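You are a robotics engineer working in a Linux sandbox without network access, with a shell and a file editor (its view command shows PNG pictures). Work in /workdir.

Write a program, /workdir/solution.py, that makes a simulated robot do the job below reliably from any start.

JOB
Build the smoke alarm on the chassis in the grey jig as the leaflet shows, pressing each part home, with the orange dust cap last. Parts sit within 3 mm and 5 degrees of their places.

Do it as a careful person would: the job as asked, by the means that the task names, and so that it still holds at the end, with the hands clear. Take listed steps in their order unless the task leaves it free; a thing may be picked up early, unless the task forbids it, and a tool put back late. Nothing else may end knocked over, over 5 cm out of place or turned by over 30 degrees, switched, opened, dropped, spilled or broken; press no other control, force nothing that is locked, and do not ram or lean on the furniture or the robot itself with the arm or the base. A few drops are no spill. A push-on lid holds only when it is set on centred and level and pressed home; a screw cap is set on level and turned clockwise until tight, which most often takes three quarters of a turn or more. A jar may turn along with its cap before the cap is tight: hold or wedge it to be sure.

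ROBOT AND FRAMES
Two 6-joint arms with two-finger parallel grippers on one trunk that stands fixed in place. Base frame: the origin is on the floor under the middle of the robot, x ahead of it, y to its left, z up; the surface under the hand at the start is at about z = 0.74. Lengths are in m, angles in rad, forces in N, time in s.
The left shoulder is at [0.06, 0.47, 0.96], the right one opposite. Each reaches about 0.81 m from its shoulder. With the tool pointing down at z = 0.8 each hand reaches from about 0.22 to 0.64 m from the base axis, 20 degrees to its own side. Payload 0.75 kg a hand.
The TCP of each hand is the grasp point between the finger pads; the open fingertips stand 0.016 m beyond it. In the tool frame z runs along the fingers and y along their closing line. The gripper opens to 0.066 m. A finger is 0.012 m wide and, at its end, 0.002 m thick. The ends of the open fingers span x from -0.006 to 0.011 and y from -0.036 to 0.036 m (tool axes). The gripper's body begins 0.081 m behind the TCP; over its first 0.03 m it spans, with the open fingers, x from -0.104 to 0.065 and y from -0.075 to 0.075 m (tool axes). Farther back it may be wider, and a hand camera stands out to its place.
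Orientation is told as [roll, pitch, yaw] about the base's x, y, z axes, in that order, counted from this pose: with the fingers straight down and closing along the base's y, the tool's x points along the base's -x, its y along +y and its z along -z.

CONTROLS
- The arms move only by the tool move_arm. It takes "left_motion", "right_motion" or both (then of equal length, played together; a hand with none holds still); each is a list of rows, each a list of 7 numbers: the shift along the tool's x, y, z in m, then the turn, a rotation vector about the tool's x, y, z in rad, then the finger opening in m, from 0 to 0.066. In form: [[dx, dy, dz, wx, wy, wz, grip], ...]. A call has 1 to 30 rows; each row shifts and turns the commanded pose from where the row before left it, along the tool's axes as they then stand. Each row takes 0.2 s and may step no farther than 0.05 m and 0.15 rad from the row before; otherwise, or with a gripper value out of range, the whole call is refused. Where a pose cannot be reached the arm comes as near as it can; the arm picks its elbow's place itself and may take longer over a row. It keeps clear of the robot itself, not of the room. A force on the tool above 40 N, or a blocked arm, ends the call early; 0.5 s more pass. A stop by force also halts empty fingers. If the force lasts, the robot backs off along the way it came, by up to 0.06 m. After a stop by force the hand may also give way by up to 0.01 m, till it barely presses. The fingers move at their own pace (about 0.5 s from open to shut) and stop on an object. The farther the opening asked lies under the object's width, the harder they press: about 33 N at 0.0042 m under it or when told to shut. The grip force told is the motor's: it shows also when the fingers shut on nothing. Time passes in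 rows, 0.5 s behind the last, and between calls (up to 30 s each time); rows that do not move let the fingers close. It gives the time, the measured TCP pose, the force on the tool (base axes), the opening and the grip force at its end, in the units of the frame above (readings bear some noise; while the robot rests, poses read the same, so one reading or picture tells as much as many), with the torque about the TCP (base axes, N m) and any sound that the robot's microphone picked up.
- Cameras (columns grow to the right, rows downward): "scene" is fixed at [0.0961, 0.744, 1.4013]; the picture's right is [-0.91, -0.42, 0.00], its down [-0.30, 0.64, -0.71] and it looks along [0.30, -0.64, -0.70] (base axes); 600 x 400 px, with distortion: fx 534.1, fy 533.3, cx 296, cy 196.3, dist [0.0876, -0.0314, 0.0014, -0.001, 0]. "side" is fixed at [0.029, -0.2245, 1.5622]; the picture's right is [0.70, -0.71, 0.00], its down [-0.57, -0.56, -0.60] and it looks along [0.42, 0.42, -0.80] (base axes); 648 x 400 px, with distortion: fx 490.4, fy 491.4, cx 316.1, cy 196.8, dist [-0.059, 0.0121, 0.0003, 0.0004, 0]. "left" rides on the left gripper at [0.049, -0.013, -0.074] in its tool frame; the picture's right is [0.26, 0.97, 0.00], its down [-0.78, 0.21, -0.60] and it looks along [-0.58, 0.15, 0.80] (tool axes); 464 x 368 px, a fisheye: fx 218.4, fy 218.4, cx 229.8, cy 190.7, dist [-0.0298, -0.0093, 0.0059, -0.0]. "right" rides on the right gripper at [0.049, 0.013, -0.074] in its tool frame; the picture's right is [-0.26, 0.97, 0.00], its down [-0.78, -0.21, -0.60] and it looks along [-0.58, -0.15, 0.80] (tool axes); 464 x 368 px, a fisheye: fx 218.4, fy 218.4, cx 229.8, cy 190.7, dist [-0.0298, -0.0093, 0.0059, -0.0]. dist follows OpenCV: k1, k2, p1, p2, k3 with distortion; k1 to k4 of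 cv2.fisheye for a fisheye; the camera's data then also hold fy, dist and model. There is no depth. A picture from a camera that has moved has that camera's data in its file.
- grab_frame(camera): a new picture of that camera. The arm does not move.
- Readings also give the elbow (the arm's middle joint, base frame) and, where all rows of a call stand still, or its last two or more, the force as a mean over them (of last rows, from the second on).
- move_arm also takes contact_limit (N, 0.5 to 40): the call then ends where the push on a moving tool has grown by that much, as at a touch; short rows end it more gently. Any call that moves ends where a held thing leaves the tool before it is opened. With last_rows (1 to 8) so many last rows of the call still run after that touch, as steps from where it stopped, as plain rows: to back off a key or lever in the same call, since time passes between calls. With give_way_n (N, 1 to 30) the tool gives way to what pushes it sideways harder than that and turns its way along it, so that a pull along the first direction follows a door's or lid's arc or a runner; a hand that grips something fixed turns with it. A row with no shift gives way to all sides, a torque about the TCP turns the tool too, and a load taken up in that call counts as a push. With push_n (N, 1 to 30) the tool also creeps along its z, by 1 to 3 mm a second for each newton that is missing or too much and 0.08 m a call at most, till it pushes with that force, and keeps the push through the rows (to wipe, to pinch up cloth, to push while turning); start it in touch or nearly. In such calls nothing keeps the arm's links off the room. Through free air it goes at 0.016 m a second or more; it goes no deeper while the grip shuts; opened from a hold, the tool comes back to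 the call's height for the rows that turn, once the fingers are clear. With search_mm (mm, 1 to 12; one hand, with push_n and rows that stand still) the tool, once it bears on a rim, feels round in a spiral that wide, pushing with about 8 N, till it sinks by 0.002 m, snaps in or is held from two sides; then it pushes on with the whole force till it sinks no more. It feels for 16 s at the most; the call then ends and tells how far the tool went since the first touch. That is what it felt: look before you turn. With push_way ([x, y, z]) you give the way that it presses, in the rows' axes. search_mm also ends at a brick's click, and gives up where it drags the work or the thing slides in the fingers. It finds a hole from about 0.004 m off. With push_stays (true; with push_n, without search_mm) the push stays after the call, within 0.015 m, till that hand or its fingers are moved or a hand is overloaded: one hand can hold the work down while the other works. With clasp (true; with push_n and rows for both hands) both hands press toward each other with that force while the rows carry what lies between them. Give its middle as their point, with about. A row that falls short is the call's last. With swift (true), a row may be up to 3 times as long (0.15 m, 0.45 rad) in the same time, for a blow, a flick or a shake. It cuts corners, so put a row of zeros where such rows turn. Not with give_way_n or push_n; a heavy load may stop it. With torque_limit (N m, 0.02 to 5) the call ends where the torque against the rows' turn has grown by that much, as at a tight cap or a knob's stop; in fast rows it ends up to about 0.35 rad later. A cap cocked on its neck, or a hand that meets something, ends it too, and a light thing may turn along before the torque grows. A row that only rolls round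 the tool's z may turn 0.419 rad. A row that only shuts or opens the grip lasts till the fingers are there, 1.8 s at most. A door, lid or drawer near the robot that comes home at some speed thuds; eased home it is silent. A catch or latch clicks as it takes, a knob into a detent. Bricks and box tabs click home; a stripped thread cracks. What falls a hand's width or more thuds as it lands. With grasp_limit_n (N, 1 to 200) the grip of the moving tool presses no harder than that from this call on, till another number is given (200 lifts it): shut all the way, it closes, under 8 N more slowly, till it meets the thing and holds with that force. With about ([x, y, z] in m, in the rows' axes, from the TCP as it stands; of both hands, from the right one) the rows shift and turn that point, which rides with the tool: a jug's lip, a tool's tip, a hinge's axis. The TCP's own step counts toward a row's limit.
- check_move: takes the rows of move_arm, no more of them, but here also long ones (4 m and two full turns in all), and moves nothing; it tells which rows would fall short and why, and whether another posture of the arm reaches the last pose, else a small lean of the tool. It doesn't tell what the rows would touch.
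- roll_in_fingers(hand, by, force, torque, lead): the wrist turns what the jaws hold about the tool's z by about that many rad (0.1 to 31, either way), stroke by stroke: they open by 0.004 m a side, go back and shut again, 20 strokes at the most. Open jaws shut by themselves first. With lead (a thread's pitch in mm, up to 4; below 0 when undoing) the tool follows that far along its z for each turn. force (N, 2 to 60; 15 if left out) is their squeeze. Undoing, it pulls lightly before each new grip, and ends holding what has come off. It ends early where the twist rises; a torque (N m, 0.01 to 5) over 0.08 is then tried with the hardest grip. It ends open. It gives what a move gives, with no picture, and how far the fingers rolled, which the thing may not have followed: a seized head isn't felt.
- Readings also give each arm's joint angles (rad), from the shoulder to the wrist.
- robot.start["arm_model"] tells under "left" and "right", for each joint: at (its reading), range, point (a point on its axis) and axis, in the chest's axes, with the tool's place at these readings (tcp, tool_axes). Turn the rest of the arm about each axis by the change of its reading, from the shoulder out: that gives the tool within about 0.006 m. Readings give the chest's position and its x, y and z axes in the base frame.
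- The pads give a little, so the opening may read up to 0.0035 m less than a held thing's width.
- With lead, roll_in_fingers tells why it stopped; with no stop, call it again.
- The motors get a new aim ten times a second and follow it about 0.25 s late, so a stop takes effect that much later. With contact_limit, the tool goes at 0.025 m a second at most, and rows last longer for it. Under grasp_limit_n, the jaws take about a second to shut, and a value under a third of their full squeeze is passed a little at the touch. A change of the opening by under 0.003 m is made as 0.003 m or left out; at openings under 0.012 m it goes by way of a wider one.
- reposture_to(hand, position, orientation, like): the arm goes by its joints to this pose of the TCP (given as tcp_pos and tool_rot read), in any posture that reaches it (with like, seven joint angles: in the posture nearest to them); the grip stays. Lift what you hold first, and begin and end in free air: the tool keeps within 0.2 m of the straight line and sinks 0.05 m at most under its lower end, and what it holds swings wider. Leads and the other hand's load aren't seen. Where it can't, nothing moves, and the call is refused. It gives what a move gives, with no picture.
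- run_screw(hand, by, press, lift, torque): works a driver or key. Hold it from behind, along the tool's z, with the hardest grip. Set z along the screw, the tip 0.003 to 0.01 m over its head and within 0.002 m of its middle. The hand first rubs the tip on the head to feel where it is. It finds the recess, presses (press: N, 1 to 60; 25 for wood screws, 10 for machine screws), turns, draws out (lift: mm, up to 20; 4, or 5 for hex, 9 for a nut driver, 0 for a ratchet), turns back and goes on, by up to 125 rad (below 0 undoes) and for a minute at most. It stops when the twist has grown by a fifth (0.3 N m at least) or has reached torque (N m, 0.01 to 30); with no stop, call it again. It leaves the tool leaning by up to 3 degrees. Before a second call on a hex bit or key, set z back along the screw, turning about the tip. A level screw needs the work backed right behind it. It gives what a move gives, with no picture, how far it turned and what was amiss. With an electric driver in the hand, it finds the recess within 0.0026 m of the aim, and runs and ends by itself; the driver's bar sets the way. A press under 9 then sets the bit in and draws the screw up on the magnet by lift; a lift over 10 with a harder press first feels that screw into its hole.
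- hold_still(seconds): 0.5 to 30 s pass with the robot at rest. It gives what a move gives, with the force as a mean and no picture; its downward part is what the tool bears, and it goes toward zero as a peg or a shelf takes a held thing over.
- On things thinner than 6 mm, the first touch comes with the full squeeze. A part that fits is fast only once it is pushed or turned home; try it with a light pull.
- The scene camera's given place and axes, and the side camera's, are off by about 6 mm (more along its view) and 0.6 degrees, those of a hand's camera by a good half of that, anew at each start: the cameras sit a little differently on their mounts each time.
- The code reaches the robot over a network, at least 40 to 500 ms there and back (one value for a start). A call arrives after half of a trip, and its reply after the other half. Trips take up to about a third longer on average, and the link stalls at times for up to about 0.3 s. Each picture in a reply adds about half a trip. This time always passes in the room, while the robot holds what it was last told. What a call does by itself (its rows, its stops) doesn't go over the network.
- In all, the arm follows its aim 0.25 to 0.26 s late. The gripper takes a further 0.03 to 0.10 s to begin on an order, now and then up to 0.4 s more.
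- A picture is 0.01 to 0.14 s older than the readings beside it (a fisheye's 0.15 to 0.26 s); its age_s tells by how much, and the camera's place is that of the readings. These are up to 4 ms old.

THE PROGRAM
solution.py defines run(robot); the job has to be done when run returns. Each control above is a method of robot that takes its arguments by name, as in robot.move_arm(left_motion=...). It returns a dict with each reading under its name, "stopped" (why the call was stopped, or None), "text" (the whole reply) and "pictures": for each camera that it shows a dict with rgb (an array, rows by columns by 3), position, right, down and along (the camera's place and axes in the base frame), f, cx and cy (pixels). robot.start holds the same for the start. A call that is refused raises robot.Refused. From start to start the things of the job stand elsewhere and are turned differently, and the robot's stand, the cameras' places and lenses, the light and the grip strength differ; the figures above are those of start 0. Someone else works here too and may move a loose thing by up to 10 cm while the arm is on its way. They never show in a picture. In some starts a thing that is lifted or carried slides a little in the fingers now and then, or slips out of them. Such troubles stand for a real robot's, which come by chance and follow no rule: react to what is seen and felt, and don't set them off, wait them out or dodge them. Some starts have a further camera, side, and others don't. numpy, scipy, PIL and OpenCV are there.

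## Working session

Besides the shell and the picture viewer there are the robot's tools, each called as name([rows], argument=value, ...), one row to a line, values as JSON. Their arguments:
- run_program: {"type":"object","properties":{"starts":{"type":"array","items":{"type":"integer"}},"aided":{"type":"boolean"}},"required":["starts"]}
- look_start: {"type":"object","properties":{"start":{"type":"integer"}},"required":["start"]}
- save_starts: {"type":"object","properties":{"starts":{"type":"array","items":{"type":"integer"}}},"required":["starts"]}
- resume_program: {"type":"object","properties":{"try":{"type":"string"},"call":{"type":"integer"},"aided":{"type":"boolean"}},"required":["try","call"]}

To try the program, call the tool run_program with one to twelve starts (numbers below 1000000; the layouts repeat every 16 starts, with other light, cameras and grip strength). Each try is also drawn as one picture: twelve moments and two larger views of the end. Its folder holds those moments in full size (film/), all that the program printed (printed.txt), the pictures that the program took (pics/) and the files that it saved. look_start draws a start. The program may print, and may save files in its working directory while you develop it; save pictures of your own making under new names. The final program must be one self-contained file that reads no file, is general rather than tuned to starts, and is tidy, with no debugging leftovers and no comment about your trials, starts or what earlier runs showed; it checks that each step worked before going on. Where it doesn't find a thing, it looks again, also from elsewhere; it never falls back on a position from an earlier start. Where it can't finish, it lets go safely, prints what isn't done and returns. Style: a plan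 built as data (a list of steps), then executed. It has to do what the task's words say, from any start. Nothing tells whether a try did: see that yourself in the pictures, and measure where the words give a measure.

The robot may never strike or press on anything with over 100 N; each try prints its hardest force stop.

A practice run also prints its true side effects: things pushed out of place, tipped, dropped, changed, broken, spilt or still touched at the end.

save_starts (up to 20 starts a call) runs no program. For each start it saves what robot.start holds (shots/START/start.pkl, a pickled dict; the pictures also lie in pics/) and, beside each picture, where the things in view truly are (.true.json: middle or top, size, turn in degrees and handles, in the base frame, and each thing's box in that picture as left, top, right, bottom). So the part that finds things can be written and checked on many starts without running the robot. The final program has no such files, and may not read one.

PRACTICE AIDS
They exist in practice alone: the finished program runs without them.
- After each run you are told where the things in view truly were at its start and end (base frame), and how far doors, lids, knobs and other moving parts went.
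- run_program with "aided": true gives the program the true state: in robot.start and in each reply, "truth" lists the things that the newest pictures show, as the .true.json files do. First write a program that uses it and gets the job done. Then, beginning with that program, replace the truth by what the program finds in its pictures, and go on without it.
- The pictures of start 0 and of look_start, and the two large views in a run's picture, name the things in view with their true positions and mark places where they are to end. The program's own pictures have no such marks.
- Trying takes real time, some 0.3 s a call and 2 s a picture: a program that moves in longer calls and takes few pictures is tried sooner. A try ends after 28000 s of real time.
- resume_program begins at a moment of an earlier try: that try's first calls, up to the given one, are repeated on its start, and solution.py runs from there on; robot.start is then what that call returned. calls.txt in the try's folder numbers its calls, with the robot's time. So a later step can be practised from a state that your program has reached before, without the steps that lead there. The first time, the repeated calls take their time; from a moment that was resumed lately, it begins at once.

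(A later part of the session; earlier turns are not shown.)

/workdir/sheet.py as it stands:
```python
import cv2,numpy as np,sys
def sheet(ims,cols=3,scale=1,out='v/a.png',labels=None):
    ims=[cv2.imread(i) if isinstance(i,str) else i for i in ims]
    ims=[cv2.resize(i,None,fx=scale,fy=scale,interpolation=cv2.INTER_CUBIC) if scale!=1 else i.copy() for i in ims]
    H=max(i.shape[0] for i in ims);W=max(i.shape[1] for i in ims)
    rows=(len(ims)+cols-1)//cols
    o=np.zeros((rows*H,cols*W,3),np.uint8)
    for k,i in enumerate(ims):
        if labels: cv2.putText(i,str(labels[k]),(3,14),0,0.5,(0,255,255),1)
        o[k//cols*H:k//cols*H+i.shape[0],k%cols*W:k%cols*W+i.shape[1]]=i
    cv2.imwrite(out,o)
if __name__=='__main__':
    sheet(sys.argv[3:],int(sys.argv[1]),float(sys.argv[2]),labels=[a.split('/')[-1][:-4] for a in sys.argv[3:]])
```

```bash
cd /workdir && cat src/i_scout.py src/h_bench.py
```

```text
from h_bench import *  # dev

# ---------------------------------------------------------------- finding things

SWEEP = [(0.32, 0.36), (0.56, 0.36), (0.56, 0.12), (0.32, 0.12),
         (0.32, -0.34), (0.56, -0.34), (0.56, -0.11), (0.32, -0.11)]


class Scout(Bench):
    def sweep(self, points, distance):
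        """Pictures from above the points, each taken by the hand of its side."""
        views = []
        for x, y in points:
            with contextlib.suppress(Setback):
                views.append(self.look_at(np.array([x, y, TABLE]), distance, [self.hands[int(y < 0)]]))
        if not views:
            raise Setback("the hands could not look about")
        return views

    def survey(self):
        """Measures the fingers and the arms' errors, and finds everything on the table."""
        for hand in self.hands:
            self.park(hand)
            hand.find_fingers(hand.look())
            for opening in (0.04, 0.02, OPEN):
                hand.set_grip(opening)
                hand.look().observe(hand.fingers, least=0.3)
        views = self.sweep(SWEEP, 0.2)
        chart = Chart(views)
        self.ground = unknown_heights(chart.bare)
        self.explained = chart.bare
        candidates = chart.candidates(CHASSIS, self.ground[::2, ::2] < TABLE + 0.1, 3)
        if not any(self.find_chassis(place) for _, place in candidates):
            raise Setback("the chassis was not found")
        for hand in sorted(self.hands, key=lambda hand: hand in self.parked):
            self.calibrate(hand)
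        trace_survey(self, views)  # dev
        self.take_stock(Chart(views))

    def find_chassis(self, place):
        self.base.pose = None
        view = self.look_at(place, 0.16)
        fit = view.recognise(self.base, place, [], 0.05)
        if fit.score > 0.55:
            view.adopt(self.base, fit)
            self.base.rest_on([TABLE], np.inf)
            self.explain([self.base])
        return fit.score > 0.55

    def calibrate(self, hand):
        """Views of the chassis from several sides tell how far the arm is from its readings."""
        lines, good = [], 0
        for distance in (0.15, 0.11, 0.08, 0.11, 0.13, 0.09):
            view = self.look_at(self.base.middle, distance, [hand], lines)
            lines.append(view.sight(self.base.middle))
            good += view.observe(self.base, least=0.55)
            if good == 4:
                return
        raise Setback(f"the {hand.side} hand's camera did not make out the chassis")

    def table_edge(self):
        ahead = np.abs(GRID[0, :, 1] - self.base.middle[1]) < 0.3
        return np.median(GRID[(self.open_table & (GRID[..., 0] > 0.17)).argmax(0)[ahead], 0, 0])

    def odds(self):
        """Where a part may lie: on the table about the chassis, and not on what stands tall."""
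        far = np.maximum(norm(GRID - self.base.middle) - 0.35, 0)
        on_table = GRID[..., 0] > self.table_edge() + 0.008
        return np.exp(-(far / 0.15) ** 2) * (self.ground[::2, ::2] < TABLE + 0.065) * on_table

    def support(self, kind, place):
        """The height of what a part of that kind would lie on."""
        under = [thing for thing in self.standing() if thing.fitted or thing not in self.parts]
        offsets = np.random.default_rng(0).normal(0, 0.45 * kind.radius, (200, 2))
        return np.percentile(Relief(bare_table(), under).height(place[:2] + offsets, 0), 60)

    def take_stock(self, chart):
        """Gives each thing the place on the chart that fits it best, the large ones first."""
        self.open_table = self.explained = chart.bare
        self.table_top = chart.seen & (GRID[..., 0] > self.table_edge() + 0.02)
        self.explain([self.base])
        odds = self.odds()
        for fixture in self.fixtures:
            score, pose = chart.fixture(fixture.kind, odds * ~footprints(self.standing(), 0))
            trace("fixture", fixture.name, score, pose[:2, 3] / MM, np.arctan2(pose[1, 0], pose[0, 0]) / DEG)  # dev
            if score > (0.35 if fixture.kind is HOLDER else 0.48):
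                fixture.put(pose, spread(2 * MM, 1))
        for least in (0.22, 0.06):
            unplaced = sorted((part for part in self.parts if part.pose is None), key=lambda part: -part.kind.radius)
            for _, group in itertools.groupby(unplaced, lambda part: part.kind.small or part):
                self.place(list(group), chart, odds, least)
        self.explain(self.standing())

    def beside(self, place):
        """The things near a place, but for a part that is only supposed to lie there."""
        return [thing for thing in self.near(place)
                if thing.identified or thing not in self.parts or norm(thing.middle - place) > 0.012]

    def sightings(self, part, chart, odds, count, least):
        """The likely places of a part on the chart, each with a score, the view that shows it and the fit."""
        for score, place in chart.candidates(part.kind, odds, count):
            for view in chart.views_of(place)[:2]:
                fit = view.recognise(part, place, self.beside(place), 0.012, self.support(part.kind, place))
                if score * fit.proof > least:
                    yield score * fit.proof, place, view, fit

    def place(self, parts, chart, odds, least):
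        """Shares out the likely places among parts of one size so that they match best together."""
        odds = odds * ~footprints([thing for thing in self.standing() if thing not in self.fixtures], 0.004)
        choices = [[(0, None, None, None), *self.sightings(part, chart, odds, 6 if part.kind.slender else 3, least)]
                   for part in parts]

        def worth(choice):
            pairs = itertools.combinations([place for score, place, _, _ in choice if score], 2)
            return all(norm(a - b) > 0.016 for a, b in pairs) * sum(sighting[0] for sighting in choice)

        for part, (score, _, view, fit) in zip(parts, max(itertools.product(*choices), key=worth)):
            if score:
                view.adopt(part, fit)
                part.rest_on([self.support(part.kind, part.middle)], np.inf)
                trace("stock", part.name, score, part.middle / MM)  # dev

    def examine(self, part, place):
        """Takes the part's pose about a place, from two sides; tells whether it is there."""
        kind, distance = part.kind, 0.035 + 0.8 * part.kind.radius
        view = self.look_at(place, distance + 0.015)
        others = self.beside(place)
        self.observe_alarm(view, place)
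        support = self.support(kind, place)
        fit = view.recognise(part, place, others, 0.025, support)
        if part.identified and part.pose is not None:
            followed = view.match(part, others)
            fit = followed if followed.proof > fit.proof - 0.05 else fit
        taken = part.identified and Relief(self.ground, []).height(place, 2) > TABLE + 0.03
        if fit.proof < (0.5 if taken else 0.25) or fit.outline < 0.5:
            return False
        place = apply(view.camera @ fit.pose, kind.middle)
        for rival in self.parts:
            alike = rival is not part and abs(np.log(rival.kind.radius / kind.radius)) < 0.16
            if alike and not (part.identified or rival.identified):
                rival_fit = view.recognise(rival, place, others, 0.003, support)
                if rival_fit.proof > max(fit.proof + 0.02, 0.48 if kind.small else 0.62) and rival_fit.outline > 0.6:
                    part.pose = None if rival.pose is None else kind.resting(kind.rests[0], 0, rival.middle)
                    view.adopt(rival, rival_fit)
                    trace("RIVAL", part.name, fit.proof, rival.name, rival_fit.proof)  # dev
                    return False
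        view.adopt(part, fit)
        second = self.look_at(part.middle, distance, [view.hand], [view.sight(part.middle)])
        self.observe_alarm(second, part.middle)
        if not second.observe(part, others) or self.floats(part):
            return False
        if kind.ends_alike:
            self.tell_ends(part, [view, second], others)
        if kind.slender:
            part.rest_on([], 25)
        if support < ON_ALARM and part.rest_on(self.floors(part.middle)) and part.bottom < TABLE + 1.5 * MM:
            self.open_table = self.open_table | footprints([part], 0.014)
        part.identified = True
        self.explain([part], 0.024)
        trace_truth(self, part)  # dev
        return True

    def floors(self, place):
        """The heights of the level surfaces that may lie under a place."""
        holder, outside = self.things[HOLDER], 0
        if holder.pose is not None:
            outside = float((np.abs(apply(inv(holder.pose), place)) - HOLDER.points.max(0))[:2].max())
        return [TABLE] * (outside > -0.016) + [ON_HOLDER] * (outside < 0.016)

    def floats(self, part):
        under = Relief(bare_table(), [thing for thing in self.standing() if thing is not part]).height(part.middle, 12)
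        return part.bottom > under + 0.018

    def tell_ends(self, part, views, others):
        """Makes sure which end of a part is which, with more views if it lies so that they look alike."""
        lying, votes = abs(part.pose[2, 2]) < 0.5, np.zeros(2)
        for count in range(4):
            if count == len(views):
                if votes[1] > 6 or not lying:
                    break
                views.append(self.look_at(part.middle, 0.04, unlike=[view.sight(part.middle) for view in views]))
            fit = views[count].match(part, others)
            if fit.score > 0.4:
                votes += views[count].matcher(part, fit.pose, others, 12).compare(fit.pose, part.kind.upended(fit.pose))
        trace("ENDS", part.name, lying, votes, len(views))  # dev
        if votes[0] < (0 if lying else -0.25 * votes[1] - 1):
            part.put(part.kind.upended(part.pose), spread(2 * MM, 3))

    def observe_alarm(self, view, place):
        """Refines the poses of the chassis and of the large parts on it, if the picture is of that place."""
        if norm(place - self.base.middle) < 0.07:
            covered = self.things[COVER].fitted
            for thing in (self.base, self.things[COVER if covered else BOARD]):
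                if thing is self.base or thing.fitted:
                    view.observe(thing, self.near(self.base.middle, 0.03), least=0.4)

    def find(self, part):
        """Looks for the part where it was, then round that place, then all over the table."""
        last = self.base.middle if part.pose is None else part.middle
        if any(part.pose is not None and self.examine(part, part.middle) for _ in range(2)):
            return
        part.pose = None
        around = last[:2] + 0.06 * np.array([(-1, 0), (0.5, 0.87), (0.5, -0.87)])
        for points, distance, reach in (around, 0.16, 0.11), (SWEEP, 0.2, 1), (np.add(SWEEP, (0.04, -0.06)), 0.15, 1):
            chart = Chart(self.sweep(points, distance))
            others = [thing for thing in self.standing() if thing not in self.fixtures]
            odds = self.odds() * (1 - 0.4 * footprints(others, 0.004))
            odds *= np.exp(-(np.maximum(norm(GRID - last) - reach, 0) / 0.05) ** 2)
            ranked = sorted(self.sightings(part, chart, odds, 6, 0.08), key=lambda sighting: -sighting[0])
            trace("search", part.name, [(s[0], s[1] / MM) for s in ranked])  # dev
            for place in list(dict.fromkeys(tuple(place) for _, place, _, _ in ranked))[:3]:
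                if self.examine(part, np.array(place)):
                    return
                part.pose = None
        raise Setback(f"the {part.name} was not found")
from g_survey import *  # dev

# ---------------------------------------------------------------- the bench, and moving over it


class Bench:
    """What stands where, and the ways of the hands between it all."""

    def __init__(self, robot, kinds):
        self.belief = Belief()
        self.hands = [Hand(robot, self.belief, side) for side in SIDE]
        self.things = {kind: Thing(self.belief, kind) for kind in (CHASSIS, HOLDER, REST, *kinds)}
        self.base, self.fixtures = self.things[CHASSIS], [self.things[HOLDER], self.things[REST]]
        self.parts = [self.things[kind] for kind in kinds]
        for fixture in self.fixtures:
            fixture.solids = fixture.solids[1:]
        self.ground = bare_table() + 0.07
        self.open_table = self.explained = None
        self.table_top = False
        self.parked = set()

    def standing(self):
        return [thing for thing in self.things.values() if thing.pose is not None and not thing.holder]

    def near(self, point, distance=0.06):
        """The things that may show beside the point in a picture."""
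        return ([thing for thing in self.standing() if norm(thing.middle - point) < distance + thing.kind.radius]
                + [hand.held for hand in self.hands if hand.held])

    def relief(self, without=None):
        return Relief(self.ground, [thing for thing in self.standing() if thing is not without])

    def explain(self, things, margin=0.014):
        """Strikes the things and their shadows off the map of what is unknown."""
        self.explained = self.explained | footprints(things, margin)
        self.ground = unknown_heights(self.explained, self.table_top)

    def clear_along(self, hand, path, relief, margin):
        poses = np.array([hand.pose(q) for q in path])
        cloud = finger_cloud(hand.gap)
        if hand.held:
            cloud = np.vstack([cloud, apply(hand.in_hand(), hand.held.kind.points)])
        return min(relief.clearance(poses, cloud, margin).min(), relief.clearance(poses, BODY_CLOUD, 20).min())

    def travel(self, hand, goal):
        """Goes up as far as the way needs, across, and down to the goal."""
        for other in self.hands:
            if other is not hand:
                self.park(other)
        self.parked.discard(hand)
        relief, start = self.relief(), hand.pose()
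        for height in np.arange(min(start[2, 3], goal[2, 3]), TABLE + 0.25, 0.01):
            first, second = (raised(T, max(height - T[2, 3], 0)) for T in (start, goal))
            begin = hand.solve(first)[0]
            if self.clear_along(hand, [begin] + hand.line(begin, second, 0.012), relief, 15) > 0.016:
                break
        way = [first] * int(first[2, 3] > start[2, 3] + MM) + [second] * int(second[2, 3] > goal[2, 3] + MM)
        hand.go(*way, goal, still=2)

    def park(self, hand):
        if hand not in self.parked:
            start = hand.pose()
            rest = frame(rz(SIDE[hand.side] * 0.3) @ DOWN, (0.33, -SIDE[hand.side] * 0.40, 0.96))
            hand.go(raised(start, max(TABLE + 0.11 - start[2, 3], 0.002)), rest, still=0)
            self.parked.add(hand)

    def viewpoint(self, hands, point, distance, unlike=()):
        """The best hand and pose to see the point from, along none of the given lines of sight."""
        spin, lean = np.meshgrid(np.arange(0, 360, 15) * DEG, np.arange(-45, 46, 7.5) * DEG)
        R = (rz(spin) @ ry(lean) @ DOWN).reshape(-1, 3, 3)
        poses = frame(R, point - R @ [0.004 + 0.25 * distance, 0, distance])
        relief, options = self.relief(), []
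        room = np.minimum(relief.clearance(poses, finger_cloud(OPEN), 15), relief.clearance(poses, BODY_CLOUD, 25))
        for hand in hands:
            sight = point - (poses @ inv(hand.fingers.pose))[:, :3, 3]
            sight /= norm(sight)[:, None]
            cost = hand.strain(poses) + (np.arccos(-sight[:, 2]) / (35 * DEG)) ** 2 + 0.5 * (lean.ravel() / 0.5) ** 2
            cost += 0.4 * norm(hand.solve(poses)[0] - hand.joints) + (hand in self.parked)
            cost[room < 0.014] = np.inf
            for line in unlike:
                cost += 6 * np.maximum(1 - np.arccos(np.clip(sight @ line, -1, 1)) / (40 * DEG), 0)
            options.append((cost.min(), hand, poses[cost.argmin()]))
        cost, hand, pose = min(options, key=lambda option: option[0])
        if np.isfinite(cost):
            return hand, pose
        if distance > 0.3:
            raise Setback("there is no room to look")
        return self.viewpoint(hands, point, distance + 0.025, unlike)

    def look_at(self, point, distance, hands=None, unlike=()):
        hand, pose = self.viewpoint(hands or self.hands, point, distance, unlike)
        hand.grip = OPEN
        self.travel(hand, pose)
        return hand.look()
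```

```bash
cd /workdir && cat src/c_models.py | sed -n 1,190p; cat tq.sh tg.sh; nproc
```

```text
from b_vision import *  # dev

# ---------------------------------------------------------------- the things of the job, in mm

WHITE, GREY, DARK, BLACK = (175, 172, 182), (66, 68, 72), (48, 50, 54), (30, 31, 35)
RED, ORANGE, YELLOW, BRASS = (145, 28, 28), (185, 90, 38), (170, 138, 36), (165, 125, 30)
GREEN, BLUE, STEEL = (38, 82, 55), (42, 72, 142), (170, 170, 170)
WOOD, PINK = (165, 148, 108), (170, 122, 140)


def prism(outline, z0, z1, colour):
    return Convex([(x, y, z) for x, y in outline for z in (z0, z1)], colour)


def block(x, y, width, depth, z0, z1, colour):
    return prism([(x + i * width / 2, y + j * depth / 2) for i in (-1, 1) for j in (-1, 1)], z0, z1, colour)


def rod(x, y, radius, z0, z1, colour):
    return Lathe([(0, z0), (radius, z0), (radius, z1), (0, z1)], colour, (x, y, 0))


def tube(x, y, inner, outer, z0, z1, colour):
    return Lathe([(inner, z0), (outer, z0), (outer, z1), (inner, z1), (inner, z0)], colour, (x, y, 0))


def chassis_solids():
    return [
        block(0, 0, 124.9, 114.9, 0, 7.8, GREY), block(0, 0, 164, 24.3, 0, 4, GREY),
        rod(-72.2, 0, 4.3, 4, 6.5, STEEL), rod(72.2, 0, 4.3, 4, 6.5, STEEL),
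        Lathe([(50.5, 14.3), (50.5, 17.4), (47, 17.4), (47, 23.8), (44.1, 23.8), (44.1, 17.9), (0, 17.9)], WHITE),
        *[block(x, 0, 4.1, 40, 17, 20.6, WHITE) for x in (-32, 0, 28)],
        *[block(x, 29.75, 5.4, 2.7, 17, 23.7, WHITE) for x in (-21, 15)],
        Lathe([(3.1, 17), (3.1, 24.2), (0.8, 26.9), (0, 26.9)], WHITE, (34.5, 22.4, 0)),
        tube(-19.55, -33.85, 3.4, 5, 17, 29.2, [DARK, DARK, GREY, (22, 22, 24)]),
        tube(19.55, -33.85, 3.4, 5, 17, 29.2, [RED, RED, (165, 40, 38), (65, 10, 10)]),
        *[rod(x, -33.85, 3.4, 17.9, 18.4, BLACK) for x in (-19.55, 19.55)],
        block(0, -48.85, 3.7, 3.7, 14.3, 17.6, RED)]


def board_solids():
    outline = [(-39.9, -17.4), (-39.9, 17.2), (-31.7, 27.6), (22.3, 27.6), (40.2, 10.2), (40.2, -17.4),
               (32.1, -27.6), (-31.8, -27.6)]
    chips = [(-13.8, 23.5, 5.7, 2.7), (8.2, 24, 7.8, 2.5), (-11.8, -23.7, 8.5, 4), (4.1, -24.1, 3.5, 2.8),
             (14.1, -23.1, 4.6, 4.8)]
    solids = [prism(outline, 0, 1.6, GREEN), tube(0, 0, 17.7, 19.5, 1, 3.4, BLACK),
              tube(30.6, 0, 8.5, 9.6, 1, 5.4, BLACK), block(-30.5, 0, 12.1, 36.8, 1, 2.7, DARK),
              block(-30.5, 19.1, 10.5, 0.9, 1, 14.7, RED), block(-30.5, -19.1, 10.5, 0.9, 1, 14.7, STEEL)]
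    solids += [block(-30.5 + x, y, 2.2, 3.5, 1, 7.9, BLACK) for x in (-9.9, 9.9) for y in (-11, 11)]
    solids += [block(*chip, 1, 3.8, DARK) for chip in chips]
    for y, colour in ((-6.8, YELLOW), (6.8, BLUE)):
        for side in (-1, 1):
            solids += [block(side * 7, y, 1.6, 11.6, 1, 5.5, colour), block(0, y + side * 5, 12.4, 1.6, 1, 5.5, colour)]
    return solids


def optic_solids(colour):
    return [block(0, 0, 12, 8, 0, 16, colour),
            Lathe([(0, -4.1), (2.1, -4.1), (2.1, 4.1), (0, 4.1)], (18, 18, 20), (0, 0, 11), rx(np.pi / 2))]


def cover_solids():
    holes = [(-19.7, -33.8, 5.4), (19.5, -33.8, 4)]
    return [
        Lathe([(50.5, 0), (50.5, 24.6), (48.7, 27.7), (23.8, 29.7)], WHITE, holes=holes),
        Lathe([(23.8, 29.7), (23.8, 47.4), (21.7, 49), (0, 49)], WHITE),
        block(0, 0, 33.9, 18.8, 48, 49.1, (130, 45, 48)), block(0, -50.1, 3.8, 1.2, 0.7, 19.8, RED),
        *[block(0, y, 22.8, 4.5, 48, 49.15, (165, 100, 105)) for y in (-3.4, 3.4)],
        *[Lathe([(r, 28), (r, 26.5), (r, 15), (0, 15)], [WHITE, BLACK, BLACK], (x, y, 0)) for x, y, r in holes],
        *[Lathe([(r + 0.6, 29.8), (r - 0.6, 29.8)], BLACK, arc=14 * DEG) for r in (32.9, 36.3, 39.8)]]


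def holder_solids():
    shaded = (120, 80, 92)
    solids = [block(0, 0, 124, 236, 0, 6, PINK)]
    solids += [block(x, y, 2.5, 3.5, 6, 15, shaded) for x in (21, 41) for y in (18, 39)]
    for x in (-31, 31):
        solids += [tube(x, -30.5, 3.5, 5.7, 6, 13.8, [shaded, shaded, PINK, DARK]), rod(x, -30.5, 3.5, 6, 6.2, DARK)]
        solids += [block(x + i * 7.7, -87, 2, 13.4, 6, 11, shaded) for i in (-1, 1)]
        solids += [block(x, -87 + i * 5.7, 17.4, 2, 6, 11, shaded) for i in (-1, 1)]
    return solids


def cup_solids(radius, inner, height, colours):
    """A round part that is open at the bottom."""
    return [Lathe([(0, height - 2), (inner, height - 2), (inner, 0), (radius, 0), (radius, height), (0, height)],
                  colours)]


def finger_solids(gap):
    """Both fingers in the hand's frame, whose origin lies between the very tips."""
    pieces = [[(-5, 0, 2), (5, 0, 2), (16.4, -54.1, 18.8), (7.2, -59.4, 20.4), (0, -14.9, 6.6)],
              [(-5, 0, 2), (0, 0, 2), (0.5, -14.9, 6.6), (-24.7, -72.9, 24.7), (-29.7, -70.8, 24)],
              [(16.4, -54.1, 18.8), (24.4, -63.7, 19.8), (24.7, -71, 18.5), (19.9, -76.5, 18.5), (18, -67, 18.5),
               (7.2, -59.4, 18.8)],
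              [(-23.7, -72.9, 18.5), (16.8, -72.9, 18.5), (-23.7, -96, 18.5), (16.8, -96, 18.5)]]
    inner = gap / MM / 2 + 0.2
    return [Convex([(x, side * (inner - 0.096 * z + out), z) for x, z, thick in piece for out in (0, thick)],
                   (30, 29, 29)) for piece in pieces for side in (-1, 1)]


ON_SIDE, ON_BACK, ON_HEAD = np.eye(3)
STANDING = -ON_HEAD
ROUND_RESTS = STANDING, ON_BACK, ON_HEAD
BOX_RESTS = ON_BACK, STANDING, ON_SIDE, ON_HEAD
ROUND = 48
ON_HOLDER, ON_ALARM = TABLE + 6 * MM, TABLE + 16 * MM


@dataclass
class Pinch:
    """A way to close on a part: along which of its axes, on what width and about which point."""
    axis: int
    width: float
    point: tuple
    thin_walled: bool = False

    def __post_init__(self):
        self.width, self.point = self.width * MM, np.array(self.point) * MM
        self.opening = min(self.width + 16 * MM, OPEN)
        self.squeeze, self.give = (14, 9 * MM) if self.thin_walled else (200, 4.5 * MM)


@dataclass(eq=False)
class Kind:
    """A sort of part: how it looks and rests, and where the fingers take it."""
    name: str
    solids: list
    rests: tuple = (STANDING,)
    pinches: tuple = ()
    symmetry: int = 1

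    def __post_init__(self):
        self.round = self.symmetry == ROUND
        self.points = points_of(self.solids)
        self.middle = (self.points.min(0) + self.points.max(0)) / 2
        self.radius = norm(self.points - self.middle).max()
        self.girth = np.median(np.ptp(self.points, axis=0))
        for pinch in self.pinches:
            pinch.round = pinch.thin_walled or self.round and pinch.axis != 2
        self.small = self.radius < 0.012
        self.slender = np.ptp(self.points[:, 2]) > 3 * np.ptp(self.points[:, 0])
        self.ends_alike = not self.slender and any(down is ON_HEAD for down in self.rests)

    def upended(self, pose):
        """The pose with the part turned end for end."""
        return pose @ frame(rx(np.pi), 2 * self.middle * UP)

    def resting(self, down, yaw, place=(0, 0), support=TABLE):
        """The pose with that side down on a level support."""
        R = rz(yaw) @ swing(down, -UP)
        height = ((self.points - self.middle) @ down).max()
        return frame(R, np.r_[place[:2], support + height] - R @ self.middle)

    def alike(self, pose):
        """The poses that are all one to the part."""
        return pose @ frame(rz(np.arange(0, 360, 360 / self.symmetry) * DEG))

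    def ways_to_rest(self, place=(0, 0), support=TABLE, step=30):
        """The poses in which it may rest, but for those that only its ends tell apart; on the alarm, also aslant."""
        yaws = np.arange(0, 360, 15 if self.radius > 0.04 else step) * DEG
        downs = list(self.rests[:-1 if self.ends_alike else None])
        if support > ON_ALARM:
            downs += [(a + b) / np.sqrt(2) for a, b in itertools.combinations(downs, 2) if a @ b == 0]
        return [self.resting(down, yaw, place, support) for down in downs
                for yaw in (yaws[:1] if self.round and abs(down[2]) == 1 else yaws)]


OPTIC_PINCHES = Pinch(0, 12, (0, -0.8, 10)), Pinch(1, 8, (0, 0, 10.5)), Pinch(2, 16, (0, -0.8, 8))
CHASSIS = Kind("chassis", chassis_solids())
HOLDER = Kind("parts holder", holder_solids())
REST = Kind("board rest", [block(0, 0, 100, 40, 0, 4, PINK)] + [block(x, 0, 8, 40, 4, 14, PINK) for x in (-26, 26)])
BOARD = Kind("circuit board", board_solids(), pinches=(Pinch(1, 39.1, (-30.5, 0, 8)),))
SENSOR = Kind("yellow sensor", optic_solids(YELLOW), BOX_RESTS, OPTIC_PINCHES, 2)
EMITTER = Kind("blue emitter", optic_solids(BLUE), BOX_RESTS, OPTIC_PINCHES, 2)
CELL = Kind("cell", [Lathe([(0, -16.6), (8, -16.6), (8, 8.3), (8, 15.9), (2.3, 15.9), (2.3, 17), (0, 17)],
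                           [0.8, (190, 190, 192)] + [RED] * 2 + [STEEL] * 2)],
            (ON_BACK, STANDING), (Pinch(1, 16, (0, 0, 0)), Pinch(2, 33.6, (0, 0, 0.2))), ROUND)
HORN = Kind("horn", [Lathe([(0, 0), (8, 0), (8, 14), (2, 14), (0, 14)], [BRASS] * 3 + [BLACK], polished=True)],
            ROUND_RESTS, (Pinch(1, 16, (0, 0, 8.5)), Pinch(2, 14, (0, 0, 7))), ROUND)
CHAMBER = Kind("smoke chamber", cup_solids(17, 15.5, 25.7, [(v, v, 1.1 * v) for v in (38, 8, 52, 20, 41)]),
               ROUND_RESTS, (Pinch(1, 34, (0, 0, 16)),), ROUND)
SCREEN = Kind("insect screen", [tube(0, 0, 17.5, 19, 0, 19, [(135,) * 3, 0.95, (135,) * 3, 0.8])],
              (STANDING, ON_BACK), (Pinch(1, 38, (0, 0, 13)),), ROUND)
PIPE = Kind("light pipe", [rod(0, 0, 2.9, 0, 31, (155, 42, 40))],
            (STANDING, ON_BACK), (Pinch(1, 5.8, (0, 0, 21)),), ROUND)
PLUNGER = Kind("test plunger", [Lathe([(0, 0), (3, 0), (3, 12.4), (4.5, 12.4), (4.5, 32), (0, 32)], GREY)],
               ROUND_RESTS, (Pinch(1, 9, (0, 0, 22)),), ROUND)
COVER = Kind("cover", cover_solids(), pinches=(Pinch(1, 47.6, (0, 0, 39), True),))
CAP = Kind("dust cap", cup_solids(27, 24.5, 20.8, ORANGE), ROUND_RESTS, (Pinch(1, 54, (0, 0, 11), True),), ROUND)
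#!/bin/bash
# tq.sh run_start from to [pattern] [width]
awk -F'|' -v a=$2 -v b=$3 '$1>=a&&$1<=b' runs/$1/trace.txt | grep -E "${4:-plan|gripped|in hand|fitting cost|OFFSET|DESCEND|press|tip at|TRUTH|DONE|SETBACK|REPLY|RIVAL|search}" | sed 's/^\([0-9]*\)|[0-9]*|[0-9]*/\1/' | cut -c1-${5:-130}
#!/bin/bash
# tg.sh run_start pattern [width]
grep -E "$2" runs/$1/trace.txt | cut -c1-${3:-170}
2
```

```bash
cd /workdir && grep -c " rub " runs/035_*/trace.txt; grep -E "SETBACK" runs/035_*/trace.txt | grep -v start83 | cut -c1-170; echo; grep -E "gripped" runs/035_*/trace.txt | sed 's/.*start//' | awk '{print}' | cut -c1-150 | head -20
```

```text
runs/035_start80/trace.txt:1
runs/035_start81/trace.txt:0
runs/035_start83/trace.txt:0
runs/035_start84/trace.txt:3
runs/035_start86/trace.txt:0
runs/035_start87/trace.txt:2
runs/035_start88/trace.txt:2
runs/035_start90/trace.txt:0
runs/035_start91/trace.txt:0
runs/035_start92/trace.txt:1
runs/035_start94/trace.txt:2
runs/035_start95/trace.txt:2
runs/035_start80/trace.txt:281|1233|175 SETBACK stopped in row 4 (left hand): the held thing left the tool; the commanded pose is now the measured one 
runs/035_start80/trace.txt:311|1401|198 SETBACK stopped in row 18 (left hand): the held thing left the tool; the commanded pose is now the measured one 
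runs/035_start81/trace.txt:32|178|64 SETBACK the circuit board cannot go in as it is held 
runs/035_start81/trace.txt:150|1030|124 SETBACK the fingers missed the cell 
runs/035_start81/trace.txt:155|1088|126 SETBACK the fingers missed the cell 
runs/035_start81/trace.txt:160|1141|127 SETBACK stopped in row 2 (left hand): the force on the tool passed its limit at 40 N (the readings are from after the stop); the c
runs/035_start84/trace.txt:139|848|122 SETBACK a part has come loose 
runs/035_start84/trace.txt:172|1107|138 SETBACK the cell has turned in the fingers 
runs/035_start88/trace.txt:150|756|127 SETBACK the blue emitter cannot go in as it is held 
runs/035_start88/trace.txt:206|1007|160 SETBACK a hand did not get where it was sent 
runs/035_start90/trace.txt:128|690|105 SETBACK a part has come loose 
runs/035_start91/trace.txt:228|1086|152 SETBACK the insect screen cannot go in as it is held 
runs/035_start94/trace.txt:91|640|95 SETBACK the blue emitter is not where it was 

80/trace.txt:30|178|61 gripped 38.2 hand in part [-30.51 0.05 7.66] [0.07 0.01 0.34] lean 30.44
80/trace.txt:77|352|78 gripped 10.9 hand in part [3.91 0.24 10.21] [-1.88 -3.44 1.04] lean 40.94
80/trace.txt:85|419|84 gripped 10.7 hand in part [-0.34 -0.4 9.64] [-0.46 -0.19 0.4] lean 48.42
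80/trace.txt:93|474|87 gripped 10.7 hand in part [1.03 -0.69 7.34] [-1.03 -0.11 0.16] lean 0.75
80/trace.txt:116|561|99 gripped 14.7 hand in part [-0.53 -0.93 7.77] [-0.54 -0.2 -0.13] lean 33.39
80/trace.txt:124|641|105 gripped 10.7 hand in part [-2.59 -1.18 10.21] [0.29 2.17 -0.38] lean 42.09
80/trace.txt:132|707|107 gripped 10.7 hand in part [0.46 -0.76 7.18] [0.28 0.38 0.32] lean 3.95
80/trace.txt:157|795|119 gripped 15.3 hand in part [-0.93 3.1 0.61] [-0.67 0.86 0.64] lean 2.36
80/trace.txt:177|865|128 gripped 14.1 hand in part [0.57 -0.3 6.3] [-0.41 0.02 -0.28] lean 7.24
80/trace.txt:204|952|141 gripped 33 hand in part [-0.64 0.19 13.36] [0.8 -0.47 0.16] lean 6.54
80/trace.txt:233|1060|153 gripped 36.5 hand in part [-0.24 0.4 12.03] [0.24 -0.4 0.97] lean 29.57
80/trace.txt:259|1166|165 gripped 4.4 hand in part [1.67 -0.79 18.8] [-1.19 -0.04 -0.11] lean 22.62
80/trace.txt:301|1331|192 gripped 4.6 hand in part [1.67 -0.82 18.66] [0.12 0.76 0.72] lean 37.53
80/trace.txt:309|1394|198 gripped 4.4 hand in part [0.21 0.58 21.18] [-0.29 -0.18 0.54] lean 10.16
80/trace.txt:316|1431|200 gripped 4.4 hand in part [-1.34 -1.97 21.7] [1.17 0.97 -0.54] lean 45.34
80/trace.txt:345|1540|210 gripped 7.8 hand in part [-0.51 0.53 19.85] [0.51 -0.52 -0.35] lean 0.5
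80/trace.txt:370|1629|218 gripped 45.1 hand in part [0.09 -0.27 35.15] [0.55 -0.1 1.37] lean 7.47
80/trace.txt:398|1757|228 gripped 50.8 hand in part [1.29 -0.88 7.95] [-1.03 0.7 0.57] lean 7.55
81/trace.txt:30|176|64 gripped 38.3 hand in part [-29.58 -2.09 2.37] [1.47 -1.43 3.29] lean 4.39
81/trace.txt:38|245|67 gripped 38.2 hand in part [-30.31 0.23 5.34] [-0.24 0.18 0.16] lean 0.67
```

```bash
cd /workdir && ./tq.sh 035_start83 0 45 'plan|gripped|in hand|fitting|creep|SETBACK|TRUTH|rebase' 150 | tail -50
```

```text
30     creep 3 [-3 0.6 -0.6] -0.17 lag [2.3 -1.2 2.3] [-9.4 2 1.9]
30     creep 4 [-1.3 0.2 -3.8] -0.09 lag [2.1 -1.1 5] [5.8 -1.7 0.5]
30 gripped 38.5 hand in part [-32.57 -0.04 1.98] [1.35 -0.5 3.59] lean 15.11
32 in hand [-0.76 -0.17 -6.35] [0.26 0 -0.97] 38.5
32 fitting cost 129.03 lean 14.81
32 SETBACK the circuit board cannot go in as it is held 
32 fitting cost 129.03 lean 14.81
32 SETBACK the circuit board cannot go in as it is held 
32 fitting cost 129.03 lean 14.81
32 SETBACK the circuit board cannot go in as it is held 
32 fitting cost 129.03 lean 14.81
32 SETBACK the circuit board cannot go in as it is held 
32 fitting cost 129.03 lean 14.81
32 SETBACK the circuit board cannot go in as it is held 
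32 fitting cost 129.03 lean 14.81
32 SETBACK the circuit board cannot go in as it is held 
32 fitting cost 129.03 lean 14.81
32 SETBACK the circuit board cannot go in as it is held 
32 fitting cost 129.03 lean 14.81
32 SETBACK the circuit board cannot go in as it is held 
32 fitting cost 129.03 lean 14.81
32 SETBACK the circuit board cannot go in as it is held 
32 fitting cost 129.03 lean 14.81
32 SETBACK the circuit board cannot go in as it is held 
32 fitting cost 129.03 lean 14.81
32 SETBACK the circuit board cannot go in as it is held 
32 fitting cost 129.03 lean 14.81
32 SETBACK the circuit board cannot go in as it is held 
32 fitting cost 129.03 lean 14.81
32 SETBACK the circuit board cannot go in as it is held 
32 fitting cost 129.03 lean 14.81
32 SETBACK the circuit board cannot go in as it is held 
32 fitting cost 129.03 lean 14.81
32 SETBACK the circuit board cannot go in as it is held 
32 fitting cost 129.03 lean 14.81
32 SETBACK the circuit board cannot go in as it is held 
32 fitting cost 129.03 lean 14.81
32 SETBACK the circuit board cannot go in as it is held 
32 fitting cost 129.03 lean 14.81
32 SETBACK the circuit board cannot go in as it is held 
32 fitting cost 129.03 lean 14.81
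32 SETBACK the circuit board cannot go in as it is held 
32 fitting cost 129.03 lean 14.81
32 SETBACK the circuit board cannot go in as it is held 
32 fitting cost 129.03 lean 14.81
32 SETBACK the circuit board cannot go in as it is held 
32 fitting cost 129.03 lean 14.81
32 SETBACK the circuit board cannot go in as it is held 
32 fitting cost 129.03 lean 14.81
32 SETBACK the circuit board cannot go in as it is held 
```

```bash
cd /workdir && ./tq.sh 035_start83 26 31 'plan|gripped|in hand|fitting|creep|SETBACK|TRUTH|rebase|mv' 170 | tail -40; echo; ./tq.sh 035_start81 27 31 'plan|gripped|in hand|fitting|creep|SETBACK|TRUTH|rebase' 170 | tail -30
```

```text
26     mv l 26 [595.6 379.8 82.1] err [-0.5 2.1 -1.1] [-0.4 -0.1 0.1] F [0.1 -0.1 2.4]
27 TRUTH circuit board [596 382 7] -22 0 est-truth [-1.8 0.8 0.4] z axis [0 -0 1]
27 plan circuit board left cost 19.14 15.38 via False
27     mv l 24 [568.3 393 41.3] err [-0.2 -2.3 1.4] [0.2 0.3 -0] F [-1.4 0.3 1.4]
28     mv l 3 [568.8 395.2 23] err [0 0.1 -0] [0.3 0.1 -0.2] F [-1.5 0.5 1.6]
29     creep 0 [0.1 -0 12.1] 0.19 lag [0 0 0] [-1.5 0.5 1.6]
29     creep 1 [0.8 0.5 9.6] 0.18 lag [-0.7 -0.6 -0.5] [-0.5 -1.3 2.4]
29     creep 2 [0.2 1 5.8] 0.22 lag [-0.4 -1.3 1] [-2 0.1 2.3]
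29     creep 3 [0.2 0.9 4.4] 0.25 lag [-0.5 -1.6 0.9] [2.2 -1 1.4]
29     creep 4 [-1.1 0.1 2.2] 0.15 lag [0.7 -1.4 1.9] [-1.4 0.9 1.5]
29     creep 5 [-1.1 0.3 2] 0.15 lag [1.2 -1.6 1] [-1.3 -0.5 1.5]
29     creep 6 [0.5 0.3 0.5] 0.1 lag [0.2 -1.8 1.4] [1.6 -0.5 1.5]
29     creep 7 [0.3 0.5 0.2] 0.1 lag [0.4 -2 0.9] [0 -0.3 2.2]
29     rebase [1.66 3.57 -5.94 -0.03 6.11 -1.73]
30     creep 0 [0.3 0.7 4.8] 0.03 lag [0 0 0] [0 -0.3 2.2]
30     creep 1 [0.5 0.8 4.3] 0.04 lag [-0.3 -0.4 -0.8] [0.2 0.4 2]
30     creep 2 [0.9 1 3.7] 0.06 lag [-0.9 -1 -1.2] [0.4 -0.3 2.1]
30     creep 3 [-3 0.6 -0.6] -0.17 lag [2.3 -1.2 2.3] [-9.4 2 1.9]
30     creep 4 [-1.3 0.2 -3.8] -0.09 lag [2.1 -1.1 5] [5.8 -1.7 0.5]
30 gripped 38.5 hand in part [-32.57 -0.04 1.98] [1.35 -0.5 3.59] lean 15.11
31     mv l 4 [568.8 395.2 30.8] err [1.1 -0.3 -1.2] [-0 -0.3 0.1] F [-0.5 0.4 -3.3]

27 TRUTH circuit board [349 -43 22] -154 5 est-truth [0.8 -0.6 0.7] z axis [-0.09 0.02 1]
27 plan circuit board left cost 1.95 0.47 via False
29     creep 0 [0.6 1 15] 0.32 lag [0 0 0] [-1.6 1.6 0.9]
29     creep 1 [0.8 -0.3 11.1] 0.32 lag [-0.5 0.8 0.9] [0.6 -1.3 1.7]
29     creep 2 [0.3 0.7 7.3] 0.39 lag [0 -0.2 1.9] [-2.9 3.6 1.1]
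29     creep 3 [1 0.3 5.8] 0.39 lag [-0.7 0.2 1.6] [-1.5 2.2 2]
29     creep 4 [1.2 -0.5 5.2] 0.4 lag [-1.3 0.9 0.7] [0.6 -2.5 1]
29     creep 5 [0.5 0.4 2] 0.25 lag [-1.1 0.2 2.5] [0.3 -1.2 1.5]
29     creep 6 [0.7 0.2 1.7] 0.2 lag [-1.3 0.4 1.8] [0.5 -1.7 1.9]
29     creep 7 [0.8 0.2 1.5] 0.2 lag [-1.4 0.4 1] [-1.1 1.4 2]
29     creep 8 [0.9 0.6 0.3] 0.19 lag [-1.5 0 1.2] [-1.4 1.6 2.1]
29     rebase [0.18 0.36 -1.12 1.21 4.95 -7.19]
30     creep 0 [0.6 0.9 5.4] 0.14 lag [0 0 0] [-1.4 1.6 2.1]
30     creep 1 [1.1 0.6 4.4] 0.11 lag [-0.7 -0.1 -0.4] [-1.1 2.5 2.1]
30     creep 2 [1.1 0.5 2.8] 0.1 lag [-1.3 -0.3 0] [-0.7 1.9 1.7]
30     creep 3 [0.7 0.5 2] 0.04 lag [-1.4 -0.5 -0.2] [-0.7 1 1.8]
30     creep 4 [0.8 0.2 1.7] 0.04 lag [-1.8 -0.5 -1] [0.1 -0.3 2.4]
30     creep 5 [-1.7 2.3 -2.9] -0.03 lag [0.1 -2.5 2.7] [-4.9 8.4 2.1]
30     creep 6 [-0.8 0.1 -2.9] -0.05 lag [0.1 -1.5 2.8] [-0.8 2 1.5]
30 gripped 38.3 hand in part [-29.58 -2.09 2.37] [1.47 -1.43 3.29] lean 4.39
```

```bash
cd /workdir && ./tq.sh 035_start81 146 170 'plan|gripped|in hand|fitting|creep|SETBACK|TRUTH|rebase|REPLY' 170 | tail -90
```

```text
150 gripped 0 hand in part [-1.03 -7.1 2.59] [-2.73 2.64 -9.1] lean 0.82
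150 SETBACK the fingers missed the cell 
152 TRUTH cell [286 134 8] -97 90 est-truth [-0.6 0.2 0] z axis [-0.01 -1 -0]
152 plan cell left cost 2.33 0.33 via False
154     creep 0 [-0.4 -0.8 12.1] 0.53 lag [0 0 0] [1.2 -0.2 2.8]
154     creep 1 [-0.4 -1.2 9.6] 0.53 lag [0.1 0.4 -0.5] [0.4 0 1.3]
154     creep 2 [-0.3 -1.1 7.8] 0.52 lag [0.2 0.8 -1.1] [0.6 -0.9 2.7]
154     creep 3 [0.3 -0.6 5.2] -0 lag [-0.2 0.9 -0.4] [0.3 -0.4 2.8]
154     creep 4 [0.2 -0.3 4.5] -0.01 lag [-0.1 0.6 -1] [0.4 -1 2.4]
154     creep 5 [0 -0.3 3.1] -0.01 lag [0.1 0.6 -0.7] [0.2 -1.7 2.1]
154     creep 6 [0.4 -0.1 2.4] 0.09 lag [-0.2 0.4 -1] [0.6 -0.9 3.7]
154     creep 7 [0.6 -0.3 2.2] -0.14 lag [-0.4 0.6 -1.8] [-0.2 -1.1 6.8]
154     creep 8 [0.8 -0.4 2.1] -0.15 lag [-0.5 0.7 -2.7] [0 -0.1 7.7]
154     creep 9 [1 -0.5 2.1] -0.15 lag [-0.7 0.8 -3.7] [0.2 0 8.7]
154     creep 10 [1.2 -0.9 2.3] -0.15 lag [-1.3 1.4 -4.9] [-0.7 0.7 11.6]
154     creep 11 [1.2 -0.9 2.3] -0.15 lag [-1.8 1.9 -6] [-1.3 3.4 10.6]
154     creep 12 [1.3 -0.9 2.2] -0.15 lag [-2.4 2.3 -6.9] [-2.3 2.4 12.1]
154     creep 13 [1.4 -1 2.2] -0.15 lag [-3.1 2.9 -7.9] [-1.4 1.8 13.1]
154     creep 14 [1.5 -1 2.2] -0.14 lag [-3.8 3.4 -9] [-3.2 3.8 14.6]
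154     rebase [2.27 0.44 4.83 7.5 0.77 -0.93]
155     creep 0 [1.5 -0.6 6.9] -0.12 lag [0 0 0] [-3.2 3.8 14.6]
155     creep 1 [1.5 -1 6.9] -0.14 lag [-0.5 0.7 -1.8] [-1.5 2.8 18.4]
155     creep 2 [1.7 -1.3 6.9] -0.14 lag [-1.3 1.5 -3.6] [-0.9 2.3 18.4]
155     creep 3 [1.7 -1.4 7] -0.02 lag [-2.1 2.1 -3.6] [-2.4 3.6 17.4]
155     creep 4 [1.7 -1.4 7] -0.02 lag [-2.8 2.8 -3.6] [0.7 1.9 17.7]
155     creep 5 [1.3 -1.4 7.1] -0.12 lag [-3.3 3.5 -3.7] [-1.4 1.8 15.7]
155     creep 6 [1.4 -1.4 7.1] -0.12 lag [-4 4.1 -5.5] [0.7 1.6 18.7]
155     creep 7 [1.4 -1.4 7] -0.12 lag [-4.5 4.8 -5.4] [0.5 0.3 18.1]
155     creep 8 [1.2 -1.3 7.1] 0.23 lag [-5 5.3 -7.3] [-1.8 4.4 21.1]
155     creep 9 [1.2 -1.4 7] 0.23 lag [-5.5 6 -9] [0.2 2.5 22.8]
155     creep 10 [1.3 -1.5 7] 0.23 lag [-6.1 6.8 -10.7] [-0.3 1.4 26.5]
155     creep 11 [1.3 -1.6 6.9] 0 lag [-6.7 7.6 -12.4] [-2 4.9 28.3]
155 gripped 6.2 hand in part [-0.31 -5.5 2.77] [-1.59 2.76 -7.76] lean 0.27
155 SETBACK the fingers missed the cell 
157 TRUTH cell [289 133 8] 0 113 est-truth [-0.4 0.2 0] z axis [-0.01 -1 -0]
157 plan cell left cost 3.54 2.05 via False
159     creep 0 [1 0 11.3] -0.24 lag [0 0 0] [1.1 0.2 2.1]
159     creep 1 [0.4 -0.5 8.2] -0.28 lag [0.2 0.5 0.3] [1.1 -0.5 2.2]
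159     creep 2 [0.4 -0.4 5.8] -0.29 lag [0.3 0.4 0.7] [0.6 -0.2 2.3]
159     creep 3 [0.5 -0.2 4.9] -0.3 lag [0.2 0.2 0.1] [-0.2 -0.6 2.3]
159     creep 4 [0.3 0 4.1] -0.25 lag [0.4 -0 -0.3] [0 0.5 4.5]
159     creep 5 [0.3 0 3.9] -0.31 lag [0.4 -0 -1.1] [-1 0.3 6.3]
159     creep 6 [0.6 -0.1 3.8] -0.31 lag [0.2 0.1 -2] [-0.7 1.6 7.2]
159     creep 7 [0.7 -0.4 3.8] -0.38 lag [0 0.3 -2.9] [-1.8 3.5 9.5]
159     creep 8 [1.1 -0.9 3.8] -0.32 lag [-0.3 0.8 -3.9] [-1.7 1.8 10.6]
159     creep 9 [1.3 -1.3 3.8] -0.39 lag [-1 1.5 -5] [-1.9 2.6 12.1]
159     creep 10 [1.4 -1.4 3.8] -0.24 lag [-1.7 2 -6] [-3.3 3.5 13.2]
159     creep 11 [2.1 -0.6 3.3] 0.19 lag [-3 1.9 -6.7] [-3.2 5.2 15.3]
159     creep 12 [1.8 -1.3 3.7] -0.06 lag [-3.6 2.9 -7.9] [-1 3 15.1]
159     creep 13 [1.8 -1.1 3.6] -0.1 lag [-4.4 3.2 -8.8] [-1.7 2.7 16]
159     creep 14 [1.9 -1.6 3.7] -0.36 lag [-5.2 4.2 -9.9] [-1 2 18]
159     creep 15 [1.8 -1.7 3.6] -0.41 lag [-6 4.9 -10.8] [-1.8 3.8 19.5]
159     creep 16 [2 -1.1 3.5] 0.09 lag [-7 5.1 -11.8] [-2.2 3.4 20.8]
159     creep 17 [1.9 -1.8 3.6] -0.13 lag [-7.8 6.2 -12.9] [-0.7 3.3 20.8]
159     rebase [0.24 2.81 4.4 0.54 2.19 0.19]
160     creep 0 [2.2 -1.4 8.5] -0.12 lag [0 0 0] [-0.7 3.3 20.8]
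160     creep 1 [1.4 -1.1 8.6] 0.01 lag [-0.2 0.3 -0] [-0.8 4.2 18.5]
160     creep 2 [3.3 2.3 7.5] -0.33 lag [-2.8 -2.6 -1.1] [-0.3 6.8 22.6]
160     creep 3 [3.3 2 7.4] -0.58 lag [-4.4 -3.3 -0.2] [-0.1 5.5 21.2]
160     creep 4 [3.2 1.6 7.3] -0.68 lag [-5.9 -3.6 0.6] [1.2 4.8 19.5]
160     creep 5 [2.1 1.1 7.5] -0.21 lag [-6.3 -3.7 1.1] [1.6 4 18.9]
160     creep 6 [0.7 0.4 7.9] -0.1 lag [-6 -3.4 1.3] [2 2.3 16.5]
160     creep 7 [0.5 -0.1 7.8] -0.08 lag [-6 -3.2 -0.4] [1.8 3.1 18.6]
160     creep 8 [1.5 -0.7 7.4] -0.15 lag [-7.1 -2.6 -1.9] [2.8 5.2 22.3]
160     creep 9 [1.5 -0.4 7.1] 0.15 lag [-7.9 -2.6 -3.3] [0.3 7 22.6]
160 REPLY stopped in row 2 (left hand): the force on the tool passed its limit at 40 N (the readings are from after the stop); the commanded pose is now the measured one
160 SETBACK stopped in row 2 (left hand): the force on the tool passed its limit at 40 N (the readings are from after the stop); the commanded pose is now the measured on
162 TRUTH cell [289 133 8] -1 113 est-truth [-1.3 -0.1 0] z axis [-0.01 -1 -0]
162 plan cell left cost 3.66 2.01 via False
164     creep 0 [-0.1 1.4 10.3] -0.18 lag [0 0 0] [0.4 0.5 1.9]
164     creep 1 [-2.1 0.5 6.7] 0.01 lag [2.1 0.1 1.4] [-0.6 1.4 1.8]
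164     creep 2 [-2.3 0.1 5.2] 0.3 lag [3.2 0.3 1.2] [-0.3 0.8 1.9]
164     creep 3 [-0.1 0.2 3] 0.08 lag [2.2 0.2 1.8] [-0.8 0.6 2.1]
164     creep 4 [-0.3 0.6 2.2] 0.1 lag [2.4 -0.2 1.6] [-0.4 1 1.1]
164     creep 5 [-0.5 0.6 1.4] 0.09 lag [2.6 -0.2 1.3] [0 0.1 2.9]
164     creep 6 [-0.4 0.6 0.3] 0.09 lag [2.5 -0.2 1.4] [-0.7 0.5 2.1]
165     creep 0 [-0.4 0.9 5.2] 0.05 lag [0 0 0] [-0.7 0.5 2.1]
165     creep 1 [0.6 -1.1 5.3] -0.19 lag [-0.6 1.5 -1.3] [0.3 -0.1 2.5]
165     creep 2 [0.5 -1.3 3.7] -0.2 lag [-0.7 2.2 -1.1] [1.1 0.2 2.3]
165     creep 3 [-0 -0.9 3.4] -0.04 lag [-0.4 2.3 -1] [-0.4 0.4 1.8]
165     creep 4 [-0.5 -0.5 2.4] 0.35 lag [0 2.3 -1.1] [-0.1 -0.8 2.5]
165     creep 5 [-0.4 -0.5 1.9] 0.3 lag [0.2 2.4 -1.7] [-0.4 -1 2.1]
165     creep 6 [-0.4 1.2 0.3] -0.05 lag [0.3 1 -1.4] [0.3 -0.4 2.8]
165     creep 7 [-0.5 1.6 -0.8] -0.01 lag [0.5 0.1 -0.1] [-2.3 1.4 1.8]
165     creep 8 [-0.4 0.8 -0.4] -0.12 lag [0.7 0.3 -0.3] [-0.2 0.4 2.4]
165     rebase [-2.17 -0.82 1.33 7.57 -3.23 -10.42]
165 gripped 15.2 hand in part [-0.06 0.43 -0.14] [0.04 -0.14 0.43] lean 25.76
167 in hand [1.3 0.02 0.11] [0.93 -0 0.36] 15.2
167 fitting cost 1.54 lean 21.51
169 in hand [1.65 0.01 -0.17] [0.93 -0.01 0.36] 15.2
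```

```bash
cd /workdir && python pv.py 035_start81 152 154 155 159 && cat pv.py | head -30
```

```text
"pv.py run n n n : the program's pictures by their trace number"
import sys,glob,cv2
from sheet import sheet
F=[f for f in sorted(glob.glob(f'runs/{sys.argv[1]}/pics/*.png'),key=lambda f:int(f.split('/')[-1].split('_')[0])) if not f.split('/')[-1].startswith('000') and ('left' in f or 'right' in f)]
N=[int(a) for a in sys.argv[2:]]
sheet([cv2.convertScaleAbs(cv2.imread(F[n-1]),alpha=1.3) for n in N],3,1,labels=N)
```

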